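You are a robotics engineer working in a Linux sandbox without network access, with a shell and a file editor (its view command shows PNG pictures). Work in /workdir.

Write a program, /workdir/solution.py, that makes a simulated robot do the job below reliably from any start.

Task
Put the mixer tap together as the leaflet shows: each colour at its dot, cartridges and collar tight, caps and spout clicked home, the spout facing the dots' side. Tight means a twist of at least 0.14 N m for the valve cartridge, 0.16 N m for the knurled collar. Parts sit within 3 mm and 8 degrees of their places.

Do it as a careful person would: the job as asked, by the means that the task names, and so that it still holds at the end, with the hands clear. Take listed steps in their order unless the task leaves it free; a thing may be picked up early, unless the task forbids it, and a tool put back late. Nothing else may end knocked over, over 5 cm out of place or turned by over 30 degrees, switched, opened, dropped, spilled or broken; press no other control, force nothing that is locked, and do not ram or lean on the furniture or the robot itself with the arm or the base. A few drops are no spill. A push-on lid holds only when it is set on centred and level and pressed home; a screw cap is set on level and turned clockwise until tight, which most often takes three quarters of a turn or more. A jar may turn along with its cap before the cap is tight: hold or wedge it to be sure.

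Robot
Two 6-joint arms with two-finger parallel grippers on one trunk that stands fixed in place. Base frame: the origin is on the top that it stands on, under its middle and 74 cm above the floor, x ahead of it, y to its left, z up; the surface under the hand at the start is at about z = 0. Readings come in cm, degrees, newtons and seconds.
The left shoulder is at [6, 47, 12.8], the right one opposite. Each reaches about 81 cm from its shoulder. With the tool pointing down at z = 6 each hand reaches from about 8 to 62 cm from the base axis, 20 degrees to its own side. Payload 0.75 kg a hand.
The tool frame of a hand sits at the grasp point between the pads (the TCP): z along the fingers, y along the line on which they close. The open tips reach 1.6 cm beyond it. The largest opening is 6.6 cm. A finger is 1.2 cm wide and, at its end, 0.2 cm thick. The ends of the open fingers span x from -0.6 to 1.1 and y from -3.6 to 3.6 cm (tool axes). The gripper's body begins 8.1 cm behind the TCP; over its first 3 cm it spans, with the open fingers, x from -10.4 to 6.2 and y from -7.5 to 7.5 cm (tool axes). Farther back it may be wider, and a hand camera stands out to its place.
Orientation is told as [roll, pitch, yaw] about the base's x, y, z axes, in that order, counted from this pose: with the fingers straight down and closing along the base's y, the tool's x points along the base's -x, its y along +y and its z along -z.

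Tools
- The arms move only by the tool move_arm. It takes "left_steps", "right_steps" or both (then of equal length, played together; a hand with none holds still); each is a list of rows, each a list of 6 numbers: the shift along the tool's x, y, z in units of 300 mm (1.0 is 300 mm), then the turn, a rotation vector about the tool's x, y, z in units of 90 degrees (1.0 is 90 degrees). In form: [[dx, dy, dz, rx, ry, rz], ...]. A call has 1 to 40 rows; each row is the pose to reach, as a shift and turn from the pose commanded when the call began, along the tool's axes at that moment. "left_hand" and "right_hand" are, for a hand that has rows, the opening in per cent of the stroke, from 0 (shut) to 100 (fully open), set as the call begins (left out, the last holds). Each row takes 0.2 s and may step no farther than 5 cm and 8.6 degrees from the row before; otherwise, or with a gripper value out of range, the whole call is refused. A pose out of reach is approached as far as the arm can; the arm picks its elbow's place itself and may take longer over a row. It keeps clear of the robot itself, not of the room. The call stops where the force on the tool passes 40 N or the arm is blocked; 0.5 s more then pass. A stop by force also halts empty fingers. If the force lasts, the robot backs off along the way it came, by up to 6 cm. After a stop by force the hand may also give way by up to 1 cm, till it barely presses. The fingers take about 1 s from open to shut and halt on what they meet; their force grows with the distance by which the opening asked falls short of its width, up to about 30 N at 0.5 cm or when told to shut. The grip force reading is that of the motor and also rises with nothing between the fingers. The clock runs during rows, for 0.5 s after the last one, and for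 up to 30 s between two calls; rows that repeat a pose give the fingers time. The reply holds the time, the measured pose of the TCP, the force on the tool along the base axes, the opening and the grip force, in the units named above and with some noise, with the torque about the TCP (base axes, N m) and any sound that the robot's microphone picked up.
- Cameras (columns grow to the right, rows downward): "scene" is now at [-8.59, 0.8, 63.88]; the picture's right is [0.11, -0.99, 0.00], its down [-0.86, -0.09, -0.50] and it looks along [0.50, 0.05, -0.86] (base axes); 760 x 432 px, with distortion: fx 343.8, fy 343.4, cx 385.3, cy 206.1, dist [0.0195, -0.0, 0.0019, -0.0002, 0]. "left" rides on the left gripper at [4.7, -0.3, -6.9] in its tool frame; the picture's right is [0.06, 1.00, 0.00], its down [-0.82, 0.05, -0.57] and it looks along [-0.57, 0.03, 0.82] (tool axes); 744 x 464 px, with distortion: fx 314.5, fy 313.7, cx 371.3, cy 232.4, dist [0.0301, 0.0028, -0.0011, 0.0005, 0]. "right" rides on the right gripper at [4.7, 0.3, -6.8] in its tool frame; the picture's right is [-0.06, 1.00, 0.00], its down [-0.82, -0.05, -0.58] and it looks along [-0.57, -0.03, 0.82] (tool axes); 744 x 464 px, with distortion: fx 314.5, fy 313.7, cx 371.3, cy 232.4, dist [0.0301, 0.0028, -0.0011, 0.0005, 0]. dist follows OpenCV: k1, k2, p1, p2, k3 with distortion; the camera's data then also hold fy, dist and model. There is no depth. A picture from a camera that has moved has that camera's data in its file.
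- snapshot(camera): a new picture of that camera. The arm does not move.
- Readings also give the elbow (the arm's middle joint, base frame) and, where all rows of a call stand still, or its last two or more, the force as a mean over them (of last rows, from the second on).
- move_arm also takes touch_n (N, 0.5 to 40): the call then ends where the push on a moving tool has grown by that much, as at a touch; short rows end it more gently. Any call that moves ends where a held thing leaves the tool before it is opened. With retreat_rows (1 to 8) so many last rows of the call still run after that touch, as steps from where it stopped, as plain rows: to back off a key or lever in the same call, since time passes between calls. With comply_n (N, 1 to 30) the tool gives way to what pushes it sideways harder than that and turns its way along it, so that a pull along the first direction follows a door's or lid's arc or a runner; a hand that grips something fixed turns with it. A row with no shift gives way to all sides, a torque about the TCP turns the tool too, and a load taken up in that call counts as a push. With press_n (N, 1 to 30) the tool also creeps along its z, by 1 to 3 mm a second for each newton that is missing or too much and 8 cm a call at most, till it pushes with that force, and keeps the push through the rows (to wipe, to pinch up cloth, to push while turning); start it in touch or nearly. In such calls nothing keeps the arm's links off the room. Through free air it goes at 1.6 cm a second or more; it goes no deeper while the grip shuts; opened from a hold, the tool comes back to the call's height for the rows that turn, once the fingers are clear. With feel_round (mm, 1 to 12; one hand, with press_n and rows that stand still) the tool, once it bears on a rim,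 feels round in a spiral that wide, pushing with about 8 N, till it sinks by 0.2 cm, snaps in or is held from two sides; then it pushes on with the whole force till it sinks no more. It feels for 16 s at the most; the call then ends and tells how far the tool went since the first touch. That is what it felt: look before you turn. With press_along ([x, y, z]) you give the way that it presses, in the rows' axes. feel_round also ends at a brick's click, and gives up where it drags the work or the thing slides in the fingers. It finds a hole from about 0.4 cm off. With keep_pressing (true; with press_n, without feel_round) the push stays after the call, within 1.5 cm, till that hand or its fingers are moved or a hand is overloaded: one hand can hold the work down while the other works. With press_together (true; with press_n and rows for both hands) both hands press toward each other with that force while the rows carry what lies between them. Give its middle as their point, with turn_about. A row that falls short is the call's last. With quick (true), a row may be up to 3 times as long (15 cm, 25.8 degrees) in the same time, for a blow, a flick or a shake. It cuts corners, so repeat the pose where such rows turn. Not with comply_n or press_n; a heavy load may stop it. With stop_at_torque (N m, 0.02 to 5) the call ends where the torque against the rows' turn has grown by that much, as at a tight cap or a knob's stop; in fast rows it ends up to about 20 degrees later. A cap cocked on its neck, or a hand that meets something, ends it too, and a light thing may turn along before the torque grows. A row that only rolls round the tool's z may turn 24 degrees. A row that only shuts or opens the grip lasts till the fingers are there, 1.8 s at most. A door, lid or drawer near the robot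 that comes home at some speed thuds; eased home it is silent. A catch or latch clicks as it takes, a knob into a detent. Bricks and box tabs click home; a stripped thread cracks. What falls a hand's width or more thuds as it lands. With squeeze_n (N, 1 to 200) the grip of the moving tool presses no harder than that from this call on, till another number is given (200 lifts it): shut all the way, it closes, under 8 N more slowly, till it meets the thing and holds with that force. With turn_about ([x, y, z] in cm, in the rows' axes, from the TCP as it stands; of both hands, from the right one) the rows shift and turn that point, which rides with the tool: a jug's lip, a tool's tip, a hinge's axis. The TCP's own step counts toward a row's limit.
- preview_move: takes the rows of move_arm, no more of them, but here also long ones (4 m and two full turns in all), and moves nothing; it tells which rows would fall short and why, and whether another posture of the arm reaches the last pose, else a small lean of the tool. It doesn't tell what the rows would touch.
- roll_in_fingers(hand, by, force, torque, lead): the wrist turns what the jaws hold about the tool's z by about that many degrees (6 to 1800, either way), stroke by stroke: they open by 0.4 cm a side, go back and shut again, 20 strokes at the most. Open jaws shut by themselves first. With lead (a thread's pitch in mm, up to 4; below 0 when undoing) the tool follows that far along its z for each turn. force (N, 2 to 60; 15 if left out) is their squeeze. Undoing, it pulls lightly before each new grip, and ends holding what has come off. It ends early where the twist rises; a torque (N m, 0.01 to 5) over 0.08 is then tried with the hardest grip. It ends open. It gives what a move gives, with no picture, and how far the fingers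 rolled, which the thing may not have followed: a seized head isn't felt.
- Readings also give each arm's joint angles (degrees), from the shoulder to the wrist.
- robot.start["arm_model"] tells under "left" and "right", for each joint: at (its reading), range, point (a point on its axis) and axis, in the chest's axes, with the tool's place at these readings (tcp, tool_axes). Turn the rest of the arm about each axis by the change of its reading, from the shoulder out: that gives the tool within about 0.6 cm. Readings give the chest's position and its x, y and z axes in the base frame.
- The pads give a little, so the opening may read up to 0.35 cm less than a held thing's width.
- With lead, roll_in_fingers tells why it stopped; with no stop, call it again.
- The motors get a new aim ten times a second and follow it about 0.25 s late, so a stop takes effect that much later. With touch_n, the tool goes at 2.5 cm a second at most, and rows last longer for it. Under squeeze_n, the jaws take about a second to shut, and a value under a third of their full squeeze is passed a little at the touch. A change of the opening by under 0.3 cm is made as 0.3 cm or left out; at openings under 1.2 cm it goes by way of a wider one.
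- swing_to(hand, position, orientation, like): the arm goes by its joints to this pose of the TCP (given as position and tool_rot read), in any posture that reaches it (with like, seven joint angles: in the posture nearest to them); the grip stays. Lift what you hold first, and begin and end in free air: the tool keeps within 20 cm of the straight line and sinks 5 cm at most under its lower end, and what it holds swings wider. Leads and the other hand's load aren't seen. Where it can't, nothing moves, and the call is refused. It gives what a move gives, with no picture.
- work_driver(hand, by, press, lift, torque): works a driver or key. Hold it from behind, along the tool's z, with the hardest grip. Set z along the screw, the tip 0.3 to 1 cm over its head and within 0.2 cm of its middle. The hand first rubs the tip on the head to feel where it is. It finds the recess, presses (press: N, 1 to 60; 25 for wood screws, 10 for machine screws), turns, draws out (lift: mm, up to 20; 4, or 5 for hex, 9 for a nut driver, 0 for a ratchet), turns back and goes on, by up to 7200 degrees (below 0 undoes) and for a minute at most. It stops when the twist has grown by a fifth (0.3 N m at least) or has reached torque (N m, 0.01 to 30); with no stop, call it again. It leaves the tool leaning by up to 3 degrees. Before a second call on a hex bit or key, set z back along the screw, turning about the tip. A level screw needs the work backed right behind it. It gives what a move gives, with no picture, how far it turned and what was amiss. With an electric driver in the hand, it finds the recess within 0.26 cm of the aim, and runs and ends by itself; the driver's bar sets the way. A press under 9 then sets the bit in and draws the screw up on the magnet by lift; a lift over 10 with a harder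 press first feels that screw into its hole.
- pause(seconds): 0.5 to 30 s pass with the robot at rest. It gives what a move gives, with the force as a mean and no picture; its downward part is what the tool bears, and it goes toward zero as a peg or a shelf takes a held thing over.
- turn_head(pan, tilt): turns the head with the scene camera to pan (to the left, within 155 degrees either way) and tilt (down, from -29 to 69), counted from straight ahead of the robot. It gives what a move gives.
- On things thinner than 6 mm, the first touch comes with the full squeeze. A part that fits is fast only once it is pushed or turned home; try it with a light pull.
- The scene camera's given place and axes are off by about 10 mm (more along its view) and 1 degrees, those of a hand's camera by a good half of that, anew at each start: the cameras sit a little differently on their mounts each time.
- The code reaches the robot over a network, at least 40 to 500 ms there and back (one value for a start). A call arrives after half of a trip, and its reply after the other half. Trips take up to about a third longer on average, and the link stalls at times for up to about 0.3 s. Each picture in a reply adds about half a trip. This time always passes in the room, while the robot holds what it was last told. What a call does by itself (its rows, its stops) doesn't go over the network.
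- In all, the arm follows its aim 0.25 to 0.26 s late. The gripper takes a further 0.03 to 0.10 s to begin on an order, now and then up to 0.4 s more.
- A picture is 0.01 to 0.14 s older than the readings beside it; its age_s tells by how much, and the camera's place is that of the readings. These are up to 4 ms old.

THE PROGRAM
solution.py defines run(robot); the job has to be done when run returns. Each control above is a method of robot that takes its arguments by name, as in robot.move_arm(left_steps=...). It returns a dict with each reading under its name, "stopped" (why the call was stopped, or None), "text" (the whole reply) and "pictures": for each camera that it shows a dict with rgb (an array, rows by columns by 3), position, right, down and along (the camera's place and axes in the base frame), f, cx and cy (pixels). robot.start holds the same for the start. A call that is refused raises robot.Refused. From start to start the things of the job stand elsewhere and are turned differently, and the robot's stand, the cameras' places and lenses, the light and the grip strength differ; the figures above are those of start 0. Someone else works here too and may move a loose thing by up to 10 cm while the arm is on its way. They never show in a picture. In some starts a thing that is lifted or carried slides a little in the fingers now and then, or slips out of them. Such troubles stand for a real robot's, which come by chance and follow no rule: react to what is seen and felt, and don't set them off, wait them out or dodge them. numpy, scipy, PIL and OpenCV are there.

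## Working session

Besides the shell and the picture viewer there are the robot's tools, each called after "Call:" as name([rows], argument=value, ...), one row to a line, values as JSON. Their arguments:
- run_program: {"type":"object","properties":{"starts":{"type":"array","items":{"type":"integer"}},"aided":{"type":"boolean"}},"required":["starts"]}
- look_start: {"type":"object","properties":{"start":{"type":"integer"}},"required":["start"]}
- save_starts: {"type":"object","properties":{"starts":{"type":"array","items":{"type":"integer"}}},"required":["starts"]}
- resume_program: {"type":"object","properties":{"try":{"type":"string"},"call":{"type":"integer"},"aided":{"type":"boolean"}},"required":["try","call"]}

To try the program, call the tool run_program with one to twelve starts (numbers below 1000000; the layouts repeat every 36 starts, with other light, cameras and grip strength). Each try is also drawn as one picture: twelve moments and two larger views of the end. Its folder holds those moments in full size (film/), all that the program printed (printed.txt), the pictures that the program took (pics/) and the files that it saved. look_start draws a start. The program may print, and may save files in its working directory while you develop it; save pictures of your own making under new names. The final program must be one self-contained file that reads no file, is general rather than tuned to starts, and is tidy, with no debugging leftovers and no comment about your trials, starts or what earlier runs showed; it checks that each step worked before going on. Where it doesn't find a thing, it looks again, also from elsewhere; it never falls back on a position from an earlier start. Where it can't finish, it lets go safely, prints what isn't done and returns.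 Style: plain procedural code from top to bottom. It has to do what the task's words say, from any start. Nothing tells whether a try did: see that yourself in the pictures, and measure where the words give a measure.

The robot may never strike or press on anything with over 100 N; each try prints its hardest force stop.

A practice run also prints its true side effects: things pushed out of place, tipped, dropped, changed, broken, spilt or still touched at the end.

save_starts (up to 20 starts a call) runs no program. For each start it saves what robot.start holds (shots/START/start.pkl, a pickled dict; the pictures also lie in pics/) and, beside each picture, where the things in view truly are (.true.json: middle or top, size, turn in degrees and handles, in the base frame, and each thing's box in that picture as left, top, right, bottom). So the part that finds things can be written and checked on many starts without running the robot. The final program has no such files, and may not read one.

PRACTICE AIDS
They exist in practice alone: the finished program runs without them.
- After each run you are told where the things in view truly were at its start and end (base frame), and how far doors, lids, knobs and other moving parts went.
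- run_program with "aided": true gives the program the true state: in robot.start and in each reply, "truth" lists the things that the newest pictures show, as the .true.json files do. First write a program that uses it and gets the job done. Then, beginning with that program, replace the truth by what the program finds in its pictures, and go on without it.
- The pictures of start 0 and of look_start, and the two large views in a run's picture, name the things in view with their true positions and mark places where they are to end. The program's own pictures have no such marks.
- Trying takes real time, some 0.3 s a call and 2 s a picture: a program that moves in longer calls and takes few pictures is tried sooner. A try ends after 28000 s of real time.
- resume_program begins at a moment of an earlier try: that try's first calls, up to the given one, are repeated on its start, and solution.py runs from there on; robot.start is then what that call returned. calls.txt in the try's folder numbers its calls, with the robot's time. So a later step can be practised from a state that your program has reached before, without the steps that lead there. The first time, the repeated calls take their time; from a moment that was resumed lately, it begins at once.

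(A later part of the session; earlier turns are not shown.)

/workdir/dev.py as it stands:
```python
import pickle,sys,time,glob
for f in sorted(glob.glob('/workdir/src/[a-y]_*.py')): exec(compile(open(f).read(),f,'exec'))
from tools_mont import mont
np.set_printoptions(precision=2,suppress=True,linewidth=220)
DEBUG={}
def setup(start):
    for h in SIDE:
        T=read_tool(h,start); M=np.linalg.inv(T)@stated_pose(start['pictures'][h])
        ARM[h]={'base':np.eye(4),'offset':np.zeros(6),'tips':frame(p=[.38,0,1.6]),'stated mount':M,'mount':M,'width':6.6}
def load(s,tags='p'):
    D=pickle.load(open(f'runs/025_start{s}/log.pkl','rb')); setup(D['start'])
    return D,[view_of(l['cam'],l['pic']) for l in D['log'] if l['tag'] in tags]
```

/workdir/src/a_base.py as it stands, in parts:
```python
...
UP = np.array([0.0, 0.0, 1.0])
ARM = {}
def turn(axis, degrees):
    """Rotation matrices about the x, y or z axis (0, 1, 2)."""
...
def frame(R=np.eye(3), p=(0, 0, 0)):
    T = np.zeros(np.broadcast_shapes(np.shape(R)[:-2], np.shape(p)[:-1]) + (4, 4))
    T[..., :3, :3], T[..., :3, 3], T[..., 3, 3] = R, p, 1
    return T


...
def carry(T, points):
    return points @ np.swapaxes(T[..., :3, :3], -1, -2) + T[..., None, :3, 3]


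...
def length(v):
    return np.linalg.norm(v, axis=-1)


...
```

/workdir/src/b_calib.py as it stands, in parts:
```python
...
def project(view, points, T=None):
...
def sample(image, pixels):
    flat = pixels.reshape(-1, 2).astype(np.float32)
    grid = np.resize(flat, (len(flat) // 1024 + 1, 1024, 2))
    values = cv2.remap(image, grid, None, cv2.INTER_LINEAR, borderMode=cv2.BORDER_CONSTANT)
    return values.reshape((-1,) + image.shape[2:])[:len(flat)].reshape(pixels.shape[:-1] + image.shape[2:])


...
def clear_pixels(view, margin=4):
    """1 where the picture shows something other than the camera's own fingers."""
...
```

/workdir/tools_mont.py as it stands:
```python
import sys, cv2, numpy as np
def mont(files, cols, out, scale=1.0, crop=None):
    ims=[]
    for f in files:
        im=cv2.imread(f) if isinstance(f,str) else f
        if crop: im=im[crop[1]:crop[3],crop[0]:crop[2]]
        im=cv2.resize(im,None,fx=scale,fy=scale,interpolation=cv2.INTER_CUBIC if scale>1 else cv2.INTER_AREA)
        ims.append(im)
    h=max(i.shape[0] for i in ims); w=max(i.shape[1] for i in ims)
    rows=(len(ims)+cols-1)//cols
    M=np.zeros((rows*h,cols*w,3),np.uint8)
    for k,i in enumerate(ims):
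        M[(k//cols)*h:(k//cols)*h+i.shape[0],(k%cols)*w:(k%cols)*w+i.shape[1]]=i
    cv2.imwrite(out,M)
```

View /workdir/tmp/m.png

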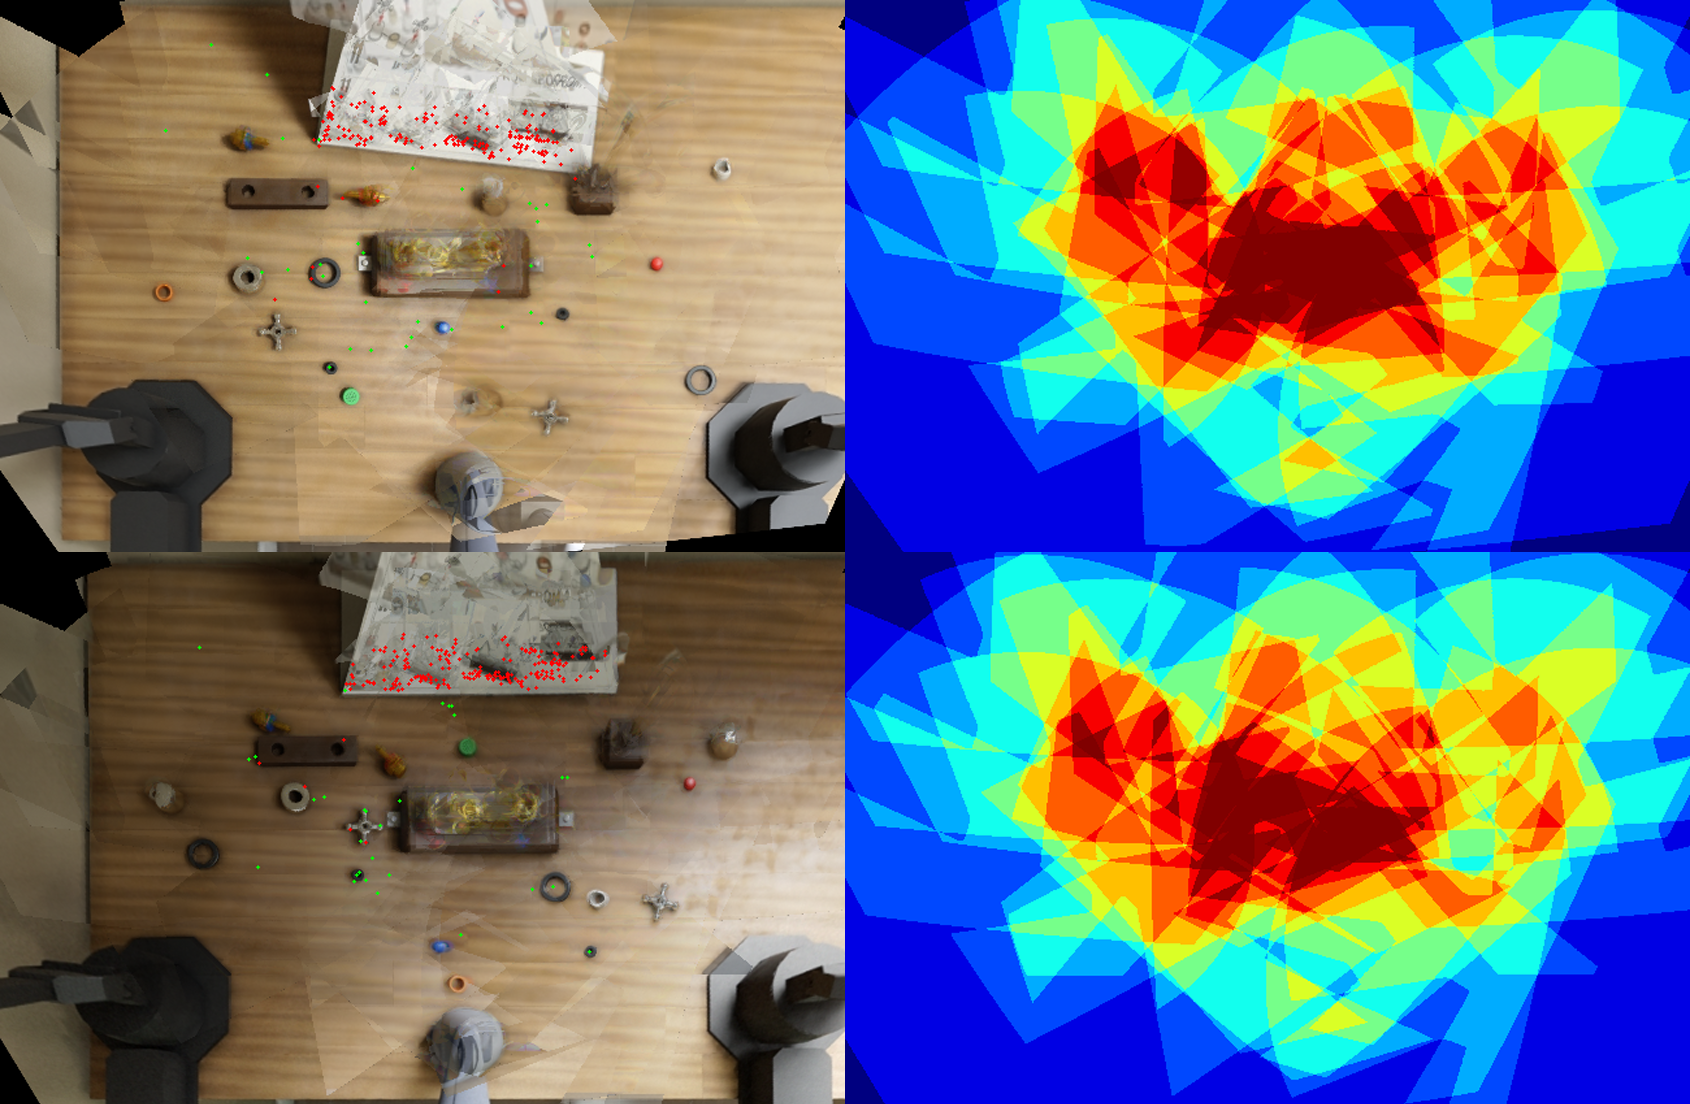

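```bash
cd /workdir; cat > src/c_shapes.py <<'E'


# ---------------------------------------------------------------- the things, as sets of round solids

def solid(start, end, radius, colour='chrome', hole=0.0, taper=None, rims=True):
    """A cylinder or cone between two points; plain numbers are heights on the z axis."""
    start, end = [np.array(p, float) if np.ndim(p) else p * UP for p in (start, end)]
    axis = (end - start) / length(end - start)
    across = np.cross([0.36, 0.48, 0.8], axis)
    across /= length(across)
    return {'T': frame(np.c_[across, np.cross(axis, across), axis], start), 'height': length(end - start),
            'radii': (radius, taper or radius), 'hole': hole, 'colour': colour, 'rims': rims}


def moved(shape, T):
    return [dict(s, T=T @ s['T']) for s in shape]


def arch(degrees):
    return np.array([ARCH_RADIUS * (1 - np.cos(np.radians(degrees))), 0, ARCH_HEIGHT + ARCH_RADIUS * np.sin(np.radians(degrees))])


ARCH_RADIUS, ARCH_HEIGHT, BOSS_SPACING = 4.3, 10.2, 7.5
SHAPES = {
    'seat seal': [solid(0, 0.8, 0.9, 'black', 0.42)],
    'base ring': [solid(0, 0.8, 2.3, 'black', 1.6)],
    'shroud': [solid(0, 3.0, 2.0, hole=1.6), solid(3.0, 3.4, 2.0, hole=0.5, taper=1.6)],
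    'handle': [solid(0, 1.6, 1.1, hole=0.52)] + [
        solid(UP + a * d, UP + b * d, r, rims=r > 0.5) for d in turn(2, np.arange(4) * 90)[..., 0]
        for a, b, r in ((1.1, 2.0, 0.35), (2.05, 2.8, 0.55))],
    'strainer': [solid(0, 0.8, 1.25, 'green')],
    'bush': [solid(0, 1.4, 1.25, 'white', 0.95)],
    'spout seal': [solid(0, 0.8, 1.25, 'orange', 0.97)],
    'collar': [solid(0, 1.2, 2.2, hole=1.85), solid(1.2, 1.8, 2.2, hole=0.98, taper=2.12)],
    'spout': [solid(0.25, 2.6, 0.9, 'brass'), solid(2.6, 3.5, 1.3), solid(3.5, ARCH_HEIGHT, 0.9, rims=False),
              solid(arch(180), arch(180) - 2.7 * UP, 0.95, rims=False)]
    + [solid(arch(a), arch(a + 20), 0.9, rims=False) for a in range(0, 180, 20)],
    'bosses': [solid(4.4, 7.4, 1.77, 'brass', 1.37)] + [
        solid([0, y, 4.4], [0, y, 6.4], 1.46, 'brass', 1.04) for y in (-BOSS_SPACING, BOSS_SPACING)],
}
for tint in ('red', 'blue'):
    SHAPES[tint + ' cap'] = [solid(0, 0.8, 0.9, tint), solid(0.8, 1.2, 0.9, tint, taper=0.7)]
    SHAPES[tint + ' cartridge'] = [solid(0, 1.2, 0.9, 'brass'), solid(1.2, 2.4, 1.35, 'brass'),
                                   solid(2.4, 3.0, 1.2, tint), solid(3.0, 5.8, 0.4, 'brass')]


# ---------------------------------------------------------------- finding shapes in pictures

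def prepare(view):
    """Add to a view the direction of its edges and its colours as compared with the table's."""
    if 'edges' in view:
        return view
    view['clear'] = clear_pixels(view)
    log = np.log(cv2.GaussianBlur(view['rgb'].astype(np.float32), (0, 0), 0.8) + 10)
    gx, gy = cv2.Sobel(log, -1, 1, 0) / 8, cv2.Sobel(log, -1, 0, 1) / 8
    xx, yy, xy = (gx * gx).mean(2), (gy * gy).mean(2), (gx * gy).mean(2)
    edges = np.dstack([xx - yy, 2 * xy]) * (view['clear'] / (xx + yy + 0.045 ** 2))[..., None]
    view['edges'] = np.round(edges * 127).astype(np.int16)
    colours = np.dstack([log[..., 0] - log[..., 1], log[..., 1] - log[..., 2], log.mean(2)])
    small, weight = colours[2::4, 2::4], view['clear'][2::4, 2::4]
    weight = weight * np.exp(-((small[..., :2] - [0.26, 0.36]) ** 2 / [0.15 ** 2, 0.2 ** 2]).sum(2)).astype(np.float32) + np.float32(1e-9)
    table = cv2.GaussianBlur(small * weight[..., None], (0, 0), 15) / cv2.GaussianBlur(weight, (0, 0), 15)[..., None]
    colours -= cv2.resize(table, colours.shape[1::-1]) * np.float32([0.5, 0.5, 1])
    view['colours'] = np.clip(colours * 50 + 128, 0, 255).astype(np.uint8)
    return view


def hidden(points, eye, shape):
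    """Which points some solid of the shape hides from the eye."""
    T = np.array([s['T'] for s in shape])
    p = (points - T[:, None, :3, 3]) @ T[:, :3, :3]
    d = ((eye - points) / length(eye - points)[:, None]) @ T[:, :3, :3] + 1e-9
    height, outer, hole = np.array([[s['height'], min(s['radii']), s['hole']] for s in shape]).T[..., None]
    ends = np.sort([-p[..., 2] / d[..., 2], (height - p[..., 2]) / d[..., 2]], 0)
    a, b, c = (d[..., :2] ** 2).sum(2), (p * d)[..., :2].sum(2), (p[..., :2] ** 2).sum(2)
    inside = []
    for radius in (outer - 0.03, hole + 0.03 * (hole > 0)):
        half = np.sqrt(np.maximum(b * b - a * (c - radius ** 2), 0))
        inside.append(np.maximum(np.minimum((half - b) / a, ends[1]) - np.maximum((-half - b) / a, np.maximum(ends[0], 0)), 0))
    return (inside[0] - inside[1] > 0.06).any(0)


def outline(shape, eye, spacing, others=()):
    """What the eye sees of a shape: edge points with their directions, and surface points with their colours."""
    edges, skin, colours = [], [], []
    for s in shape:
        (r0, r1), height, hole = s['radii'], s['height'], s['hole']
        angles = np.linspace(0, 2 * np.pi, max(int(6.3 * r0 / spacing), 8), endpoint=False)
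        out, onward = [np.c_[np.cos(a), np.sin(a), 0 * a] for a in (angles, angles + np.pi / 2)]
        e = (eye - s['T'][:3, 3]) @ s['T'][:3, :3]
        found = []
        if s['rims']:
            found = [[r * out + z * UP, onward] for r, z in ((r0, 0), (r1, height))[r0 != r1:]]
            found += [[hole * out + height * (e[2] > 0) * UP, onward]] * (hole > 0)
        share = (np.arange(int(height / spacing + 0.5))[:, None] + 0.5) / max(int(height / spacing + 0.5), 1)
        if r0 == r1 and length(e[:2]) > 1.2 * r0:
            for a in np.arctan2(e[1], e[0]) + np.array([-1, 1]) * np.arccos(r0 / length(e[:2])):
                found.append([[r0 * np.cos(a), r0 * np.sin(a), 0] + share * height * UP, 0 * share + UP])
        edges += [np.stack([carry(s['T'], p), d @ s['T'][:3, :3].T], 1) for p, d in found]
        if s['colour'] != 'chrome':
            top = out[::2] * (r1 + hole) / 2 + height * (e[2] > 0) * UP
            side = out[out @ e > 0.35 * length(e)] * (r0 + r1) / 2 + height / 2 * UP
            skin.append(carry(s['T'], np.r_[top[:len(top) * int(abs(e[2]) > 0.3 * length(e))], side]))
            colours += [COLOURS[s['colour']]] * len(skin[-1])
    edges, skin = np.concatenate(edges), np.concatenate(skin + [np.zeros((0, 3))])
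    seen = ~hidden(np.r_[edges[:, 0], skin], eye, list(shape) + list(others))
    return edges[seen[:len(edges)]], skin[seen[len(edges):]], np.reshape(colours, (-1, 2, 3))[seen[len(edges):]]


def likeness(shape, poses, views, others=(), spacing=0.3):
    """How well the views show the shape at each of some nearby poses: by its edges, by its colours."""
    middle, sums, weights = poses[len(poses) // 2], np.zeros((2, len(poses))), np.zeros((2, 1))
    back = np.linalg.inv(middle)
    for view in views:
        edges, skin, colours = outline(shape, carry(back, view['T'][None, :3, 3])[0], spacing, moved(others, back))
        at = project(view, carry(middle, np.r_[edges[:, 0], skin]))
        clear = sample(prepare(view)['clear'], at) > 0
        along = project(view, carry(middle, edges[:, 0] + 0.01 * edges[:, 1])) - at[:len(edges)]
        angle = 2 * np.arctan2(along[:, 1], along[:, 0])
        pixels = project(view, carry(poses, np.r_[edges[:, 0], skin]))
        across = -np.c_[np.cos(angle), np.sin(angle)] * clear[:len(edges), None] / 127
        sums[0] += (sample(view['edges'], pixels[:, :len(edges)]) * across).sum((1, 2))
        if len(skin):
            off = ((sample(view['colours'], pixels[:, len(edges):]) - 128.0) / 50 - colours[:, 0]) / colours[:, 1]
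            sums[1] += (1 / (1 + (off ** 2).sum(2) ** 2 / 36)) @ clear[len(edges):]
        weights[:, 0] += clear[:len(edges)].sum(), clear[len(edges):].sum()
    return sums / (weights + [[8], [2]])


def fit(shape, pose, views, spans, step, others=(), rounds=3):
    """Search round a pose for the best likeness. Each span is a shift and a turn about the pose's origin, either way."""
    spans = np.array(spans, float)
    size = max(length(s['T'][:3, 3]) + s['radii'][0] for s in shape)
    reach = length(spans[:, :3]) + np.radians(length(spans[:, 3:])) * size
    for _ in range(rounds):
        counts = np.ceil(reach / step - 1e-6).astype(int)
        grid = np.stack(np.meshgrid(*[np.linspace(-1, 1, 2 * n + 1) for n in counts], indexing='ij'), -1).reshape(-1, len(spans)) @ spans
        poses = frame(Rotation.from_rotvec(grid[:, 3:], degrees=True).as_matrix() @ pose[:3, :3], pose[:3, 3] + grid[:, :3])
        edges, colours = likeness(shape, poses, views, others, np.clip(3 * step, 0.15, 0.5))
        best = (edges + 0.3 * colours).argmax()
        pose, spans, reach, step = poses[best], spans / counts[:, None] * 0.8, reach / counts * 0.8, step * 0.4
    return pose, edges[best], colours[best]
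E
cat >> dev.py <<'E'
COLOURS={k:np.array([[0,0,0],[9,9,9.]]) for k in 'black green white orange brass red blue'.split()}
NAMES=['seat seal','base ring','shroud','handle']*2+['strainer','bush','spout seal','red cartridge','red cap','blue cartridge','blue cap','collar']
def true_pose(n,t):
    c=np.array(t['centre'])
    if 'cart' in n and t['tilt']>45: return frame(turn(2,t['yaw'])@turn(1,90),np.r_[c[:2],1.35]-2.9*turn(2,t['yaw'])[:,0])
    return frame(turn(2,t['yaw']),[c[0],c[1],0])
def draw(view,shape,pose,others=(),size=None,zoom=200,col=(0,255,0),txt=''):
    e,sk,_=outline(moved(shape,pose),view['T'][:3,3],.15,others); px=project(view,e[:,0]); c=(px.min(0)+px.max(0))/2; h=size or np.ptp(px,axis=0).max()*.62+3; k=zoom/2/h
    im=cv2.warpAffine(view['rgb'][:,:,::-1],np.array([[k,0,zoom/2-k*c[0]],[0,k,zoom/2-k*c[1]]]),(zoom,zoom),flags=cv2.INTER_CUBIC)
    for p in (px-c)*k+zoom/2: cv2.circle(im,(int(p[0]*16),int(p[1]*16)),10,col,-1,cv2.LINE_AA,4)
    cv2.putText(im,txt,(2,12),0,.4,(0,255,255)); return im
def seeing(views,p,n=6):
    V=[v for v in views if sample(prepare(v)['clear'],project(v,p+np.array([[1.5,0,0],[-1.5,0,0],[0,1.5,0],[0,-1.5,0]]))).all()]
    return sorted(V,key=lambda v:length(v['T'][:3,3]-p)**2/(v['T'][2,3]-p[2]))[:n]
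XY=[[1,0,0,0,0,0],[0,1,0,0,0,0]]
E
cat > t2.py <<'E'
from dev import *
ims=[]
for s in (0,10,13,16):
    A_,V,A,P,PP,truth=pickle.load(open(f'tmp/c{s}.pkl','rb')); ARM.update(A_); E=[];t0=time.time()
    for n,t in zip(NAMES,truth):
        T=true_pose(n,t); W=seeing(V,T[:3,3]+.5*UP); sp=np.array(XY)*.8
        if 'cart' in n or 'hand' in n: sp=np.r_[sp,[[0,0,0,0,0,4]]]
        F,e,c=fit(SHAPES[n],T,W,sp,.2); E.append(np.r_[T[:2,3],F[:2,3],e,len(W)])
        if s in(0,13): v=seeing(V+A,T[:3,3]+.5*UP)[0]; G=fit(SHAPES[n],F,[v],sp*.4,.1); ims.append(draw(v,SHAPES[n],G[0],txt='%s %.2f %.2f'%(n,e,G[1]),zoom=225))
    E=np.array(E); a=E[:,0]+1j*E[:,1]; b=E[:,2]+1j*E[:,3]; k=np.polyfit(a,b,1); print(s,time.time()-t0,abs(k[0]),np.degrees(np.angle(k[0])),k[1],'\n res',abs(np.polyval(k,a)-b),'\n sc',E[:,4],E[:,5].astype(int))
mont(ims,8,'tmp/m.png',1)
E
python t2.py 2>&1 | grep -v Warn
```

```text
0 3.7858808040618896 0.9994248038078789 -0.18393543094583611 (0.11079730019554584-0.1378651511273426j) 
 res [0.08 0.07 0.08 0.06 0.02 0.12 0.09 0.02 0.04 0.1  0.08 0.06 0.03 0.12 0.01 0.12] 
 sc [0.74 0.79 0.58 0.22 0.75 0.61 0.47 0.22 0.69 0.63 0.72 0.49 0.67 0.47 0.7  0.59] [6 6 6 6 6 4 4 5 6 6 2 6 6 6 6 6]
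10 1.5823557376861572 1.001157848246342 -0.2672510837079856 (-0.3732937581293462-0.12253516456758509j) 
 res [0.06 0.07 0.12 0.02 0.03 0.09 0.03 0.07 0.03 0.04 0.09 0.09 0.08 0.07 0.05 0.11] 
 sc [0.78 0.77 0.47 0.23 0.69 0.75 0.58 0.26 0.7  0.71 0.62 0.4  0.69 0.34 0.75 0.56] [6 6 6 6 6 6 6 6 6 6 3 6 6 4 6 6]
13 4.233988285064697 0.9982970559966605 0.42186877665321243 (-0.4110093733253712-0.06865862274729553j) 
 res [0.22 0.53 0.07 0.22 0.02 0.14 0.06 0.12 0.03 0.03 0.07 0.1  0.02 0.14 0.04 0.07] 
 sc [0.73 0.57 0.5  0.32 0.61 0.69 0.47 0.21 0.71 0.71 0.42 0.44 0.63 0.49 0.39 0.61] [6 4 6 6 6 6 6 6 6 6 4 6 6 6 4 6]
16 1.7281384468078613 1.0039361919255534 -0.4679128468010427 (-0.0569084849925962-0.1783743242611947j) 
 res [0.05 0.15 0.08 0.27 0.07 0.11 0.06 0.11 0.09 0.33 0.27 0.19 0.1  1.3  0.17 0.1 ] 
 sc [0.76 0.7  0.5  0.26 0.64 0.74 0.49 0.2  0.7  0.61 0.68 0.49 0.6  0.08 0.69 0.59] [5 6 6 6 6 6 6 6 6 6 6 6 6 6 6 6]
```

View /workdir/tmp/m.png

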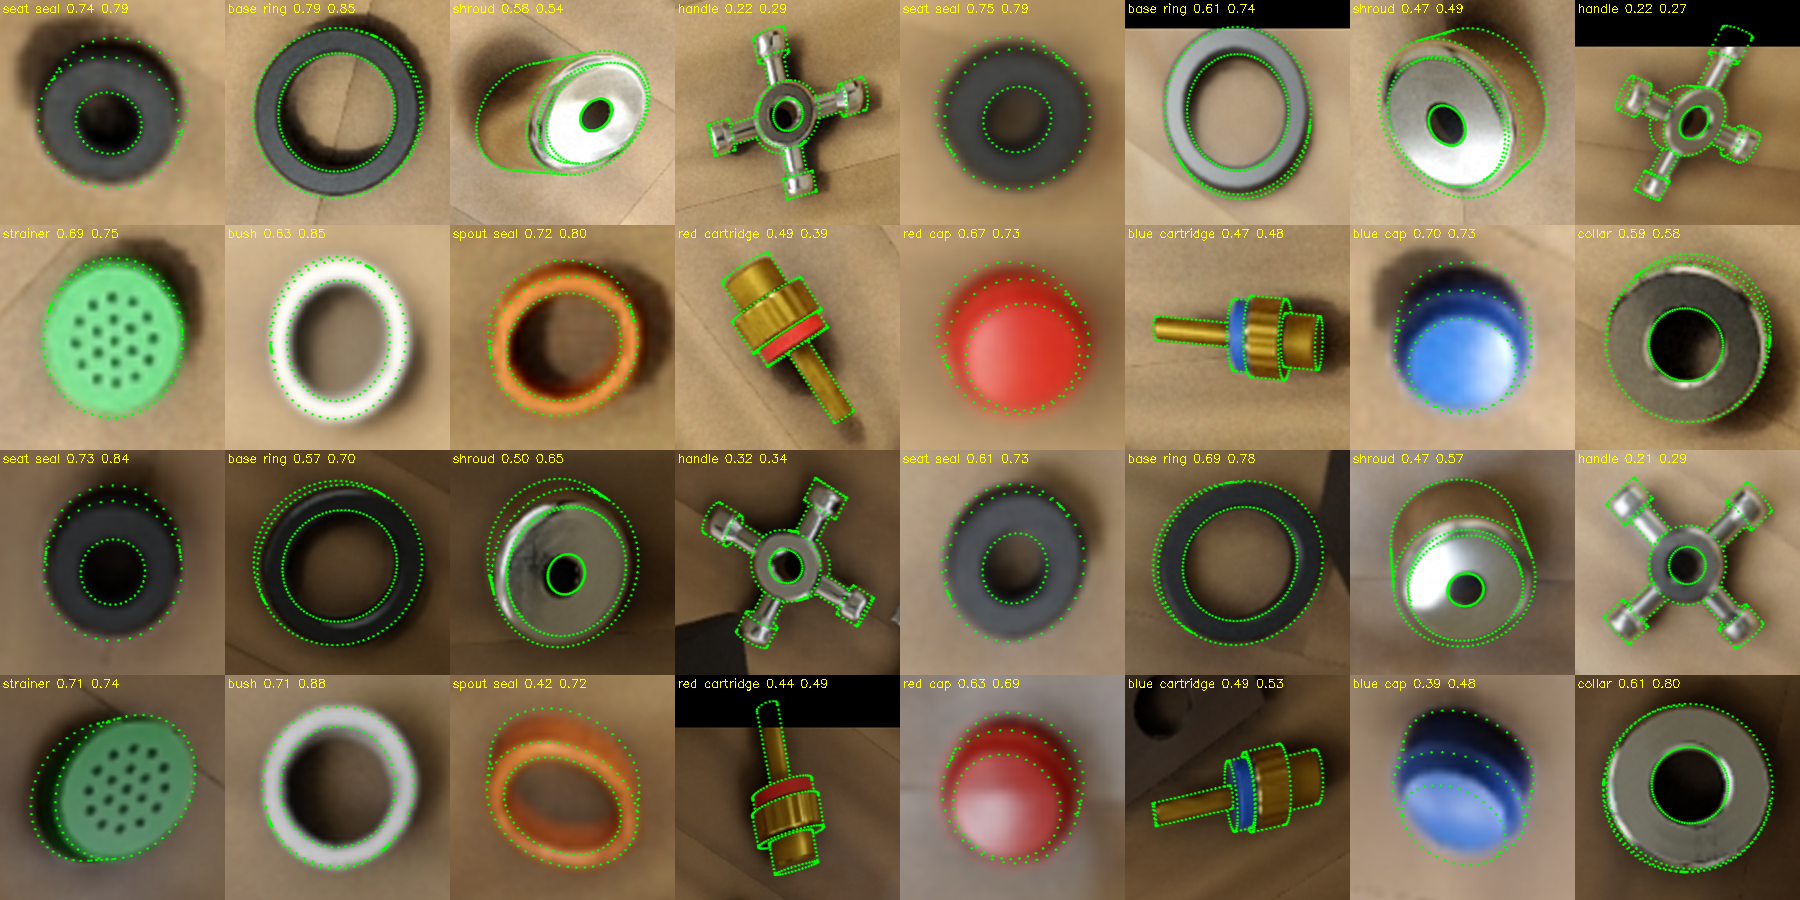

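```bash
cd /workdir; python - <<'E'
import re
s=open('src/c_shapes.py').read()
s=s.replace("solid(UP + a * d, UP + b * d, r, rims=r > 0.5) for d in turn(2, np.arange(4) * 90)[..., 0]\n        for a, b, r in ((1.1, 2.0, 0.35), (2.05, 2.8, 0.55))],",
"solid(UP + a * d, UP + b * d, r, rims=False) for d in turn(2, np.arange(4) * 90)[..., 0]\n        for a, b, r in ((1.1, 2.0, 0.35), (2.05, 2.75, 0.52))],")
open('src/c_shapes.py','w').write(s)
E
cat > t2.py <<'E'
from dev import *
S={}
for i,k in enumerate(COLOURS): COLOURS[k][0,0]=i
K=list(COLOURS)
for s in (0,10,13,16):
    A_,V,A,P,PP,truth=pickle.load(open(f'tmp/c{s}.pkl','rb')); ARM.update(A_)
    for n,t in zip(NAMES,truth):
        T=true_pose(n,t); W=seeing(V+A,T[:3,3]+.5*UP,14); sp=np.array(XY)*.8; sc=[]
        for v in W:
            F,e,c=fit(SHAPES[n],T,[v],sp,.2,rounds=2); sc.append(e)
            if e<.35 : continue
            _,sk,col=outline(moved(SHAPES[n],F),v['T'][:3,3],.4); px=project(v,sk); ok=sample(v['clear'],px)>0
            if len(sk):
              for val,c in zip((sample(v['colours'],px)[ok]-128.)/50,col[ok]): S.setdefault(K[int(c[0,0])],[]).append(val)
            a=np.random.rand(4)*6.3; px=project(v,F[:3,3]+4*np.c_[np.cos(a),np.sin(a),a*0]); ok=sample(v['clear'],px)>0; S.setdefault('wood',[]).extend((sample(v['colours'],px)[ok]-128.)/50)
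        if n=='handle': print(np.median(sc))
im=np.full((600,1600,3),255,np.uint8); C=dict(black=(0,0,0),green=(0,200,0),white=(200,200,200),orange=(0,140,255),brass=(0,200,200),red=(0,0,255),blue=(255,0,0),wood=(60,90,140))
for k,v in S.items():
    v=np.array(v); print(k,len(v),*np.percentile(v,[10,50,90],axis=0).T)
    for x in v[np.random.permutation(len(v))[:500]]:
        cv2.circle(im,(int(350+200*x[0]),int(380-200*x[1])),1,C[k],-1); cv2.circle(im,(int(1150+200*x[1]),int(230-150*x[2])),1,C[k],-1)
cv2.imwrite('tmp/m.png',cv2.resize(im,None,fx=.7,fy=.7,interpolation=cv2.INTER_AREA))
E
python t2.py 2>&1 | grep -v Warn
```

```text
0.43942019388196407
0.3865687162375223
0.4563521370136445
0.41931398623086324
0.5356981571042984
0.3703509325191482
0.42278591702650326
0.39522316248998357
black 3961 [-0.14 -0.08  0.12] [-0.18 -0.1   0.14] [-1.26 -0.58  0.02]
wood 3011 [0.02 0.08 0.12] [0.02 0.12 0.22] [-0.06  0.08  0.28]
green 906 [-0.98 -0.76 -0.46] [0.28 0.44 0.7 ] [-1.16 -0.12  0.08]
white 828 [-0.1  -0.06  0.08] [-0.14 -0.08  0.16] [-0.35  0.32  0.56]
orange 597 [0.24 0.38 0.56] [0.3  0.52 0.72] [-0.54 -0.1   0.14]
brass 1449 [0.08 0.22 0.38] [0.52 1.   1.26] [-0.78 -0.44  0.12]
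red 1179 [0.4  0.92 1.24] [-0.1   0.08  0.34] [-1.24 -0.44  0.14]
blue 1061 [-0.8  -0.54 -0.16] [-0.9  -0.7  -0.38] [-0.82 -0.14  0.16]
```

View /workdir/tmp/m.png

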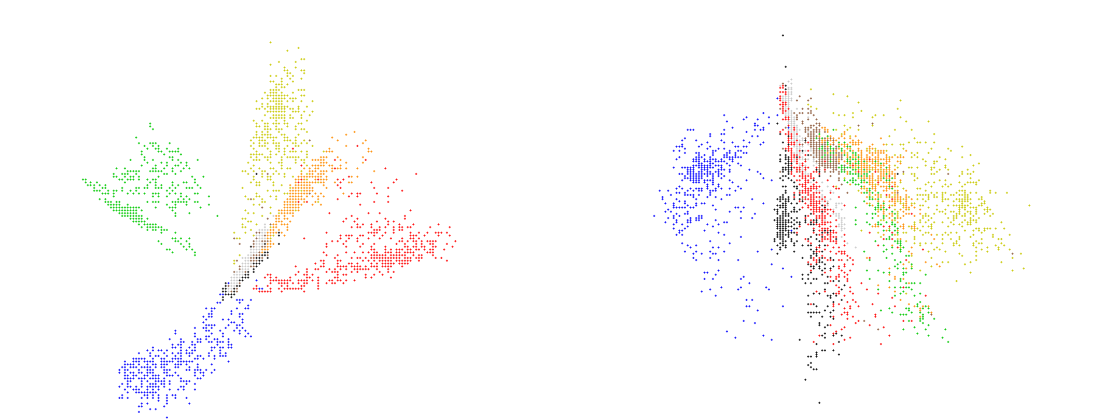

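```bash
cd /workdir; python - <<'E'
s=open('src/c_shapes.py').read()
s=s.replace('''# ---------------------------------------------------------------- finding shapes in pictures
''','''# ---------------------------------------------------------------- finding shapes in pictures

# Mean and spread of log(red / green), log(green / blue) and log brightness, as compared with the table.
COLOURS = {
    'wood': [[0.10, 0.16, 0.0], [0.08, 0.15, 0.3]], 'dark': [[0.15, 0.12, -0.8], [0.12, 0.17, 0.35]],
    'black': [[-0.08, -0.08, -0.7], [0.1, 0.12, 0.55]], 'white': [[-0.06, -0.08, 0.35], [0.08, 0.1, 0.3]],
    'green': [[-0.75, 0.45, -0.3], [0.2, 0.2, 0.6]], 'orange': [[0.42, 0.54, -0.1], [0.12, 0.17, 0.35]],
    'brass': [[0.22, 0.95, -0.4], [0.13, 0.3, 0.45]], 'red': [[0.85, 0.1, -0.45], [0.3, 0.18, 0.55]],
    'blue': [[-0.52, -0.68, -0.25], [0.22, 0.2, 0.5]],
}
LABEL = {name: k + 1 for k, name in enumerate(COLOURS)}

''')
s=s.replace('''    view['colours'] = np.clip(colours * 50 + 128, 0, 255).astype(np.uint8)
''','''    misfit = [(((colours - mean) / spread) ** 2) @ np.float32([0.5] * 3) + np.log(spread).sum()
              for mean, spread in np.float32(list(COLOURS.values()))]
    view['colours'] = (np.argmin(misfit, 0) + 1).astype(np.uint8) * view['clear']
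''')
s=s.replace("colours += [COLOURS[s['colour']]] * len(skin[-1])","colours += [LABEL[s['colour']]] * len(skin[-1])")
s=s.replace("np.reshape(colours, (-1, 2, 3))[seen[len(edges):]]","np.array(colours)[seen[len(edges):]]")
s=s.replace('''        if len(skin):
            off = ((sample(view['colours'], pixels[:, len(edges):]) - 128.0) / 50 - colours[:, 0]) / colours[:, 1]
            sums[1] += (1 / (1 + (off ** 2).sum(2) ** 2 / 36)) @ clear[len(edges):]
''','''        sums[1] += (sample(view['colours'], pixels[:, len(edges):]) == colours) @ (1.0 * clear[len(edges):])
''')
s=s.replace("    return sums / (weights + [[8], [2]])","    edges, colours = (sums + [[0], [1]]) / (weights + [[8], [1]])\n    return edges * (0.3 + 0.7 * colours)")
s=s.replace('''        edges, colours = likeness(shape, poses, views, others, np.clip(3 * step, 0.15, 0.5))
        best = (edges + 0.3 * colours).argmax()
        pose, spans, reach, step = poses[best], spans''','''        scores = likeness(shape, poses, views, others, np.clip(3 * step, 0.15, 0.5))
        pose, spans, reach, step = poses[scores.argmax()], spans''')
s=s.replace("return pose, edges[best], colours[best]","return pose, scores.max()")
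s=s.replace('at each of some nearby poses: by its edges, by its colours.','at each of some nearby poses, by edges and colours: 0 to 1.')
s+='''

def sliding(cm, degrees=0):
    """Spans for a thing that slides, and perhaps turns, on a level surface."""
    return [[cm, 0, 0, 0, 0, 0], [0, cm, 0, 0, 0, 0]] + [[0, 0, 0, 0, 0, degrees]] * (degrees > 0)


def best_views(views, point, count):
    """The views that show the surroundings of a point largest."""
    around = point + 1.2 * turn(2, np.arange(4) * 90)[..., 0]
    views = [v for v in views if sample(prepare(v)['clear'], project(v, around)).all() and v['T'][2, 3] > point[2] + 3]
    return sorted(views, key=lambda v: length(v['T'][:3, 3] - point) ** 2 / (v['T'][2, 3] - point[2]))[:count]


def plan_view(views, grid):
    """For level points: how much the views show there of edges (0) and of each colour (its label)."""
    total, weights = np.zeros(grid.shape[:2] + (len(LABEL) + 1,)), 1e-9
    for view in views:
        pixels, sight = project(prepare(view), grid), view['T'][:3, 3] - grid
        labels = sample(view['colours'], pixels)
        weight = (labels > 0) * np.maximum(sight[..., 2] / length(sight) - 0.4, 0) / length(sight)
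        shares = 1.0 * (labels[..., None] == np.arange(len(LABEL) + 1))
        shares[..., 0] = length(sample(view['edges'], pixels) / 127)
        total, weights = total + shares * weight[..., None], weights + weight
    return total / weights[..., None]
'''
open('src/c_shapes.py','w').write(s)
s=open('src/b_calib.py').read()
s=s.replace("values = cv2.remap(image, grid, None, cv2.INTER_LINEAR, borderMode=cv2.BORDER_CONSTANT)","values = cv2.remap(image, grid, None, cv2.INTER_NEAREST if image.dtype == np.uint8 else cv2.INTER_LINEAR)")
s=s.replace("    grid = np.resize(flat, (len(flat) // 1024 + 1, 1024, 2))\n","    grid = np.zeros((len(flat) // 256 + 1, 256, 2), np.float32)\n    grid.reshape(-1, 2)[:len(flat)] = flat\n").replace("flat = pixels.reshape(-1, 2).astype(np.float32)","flat = pixels.reshape(-1, 2)")
open('src/b_calib.py','w').write(s)
s=open('dev.py').read()
s='\n'.join(l for l in s.split('\n') if not l.startswith('COLOURS'))
open('dev.py','w').write(s)
E
cat > t2.py <<'E'
from dev import *
ims=[]
for s in (0,13,16):
    A_,V,A,P,PP,truth=pickle.load(open(f'tmp/c{s}.pkl','rb')); ARM.update(A_); t=time.time()
    X,Y=np.meshgrid(np.arange(70,-8,-.3),np.arange(66,-54,-.3),indexing='ij')
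    M=plan_view(V,np.stack([X,Y,X*0+1.3],-1)); print(time.time()-t)
    pal=np.array([[0,0,0],[150,200,230],[40,60,110],[0,0,0],[255,255,255],[0,200,0],[0,140,255],[0,220,220],[0,0,255],[255,0,0]])
    ims+=[(M@pal).astype(np.uint8),cv2.cvtColor((M[...,0]*400).clip(0,255).astype(np.uint8),8)]
mont(ims,2,'tmp/m.png',1.7)
E
python t2.py 2>&1 | grep -v Warn
```

```text
2.7375576496124268
2.751408576965332
2.751342296600342
```

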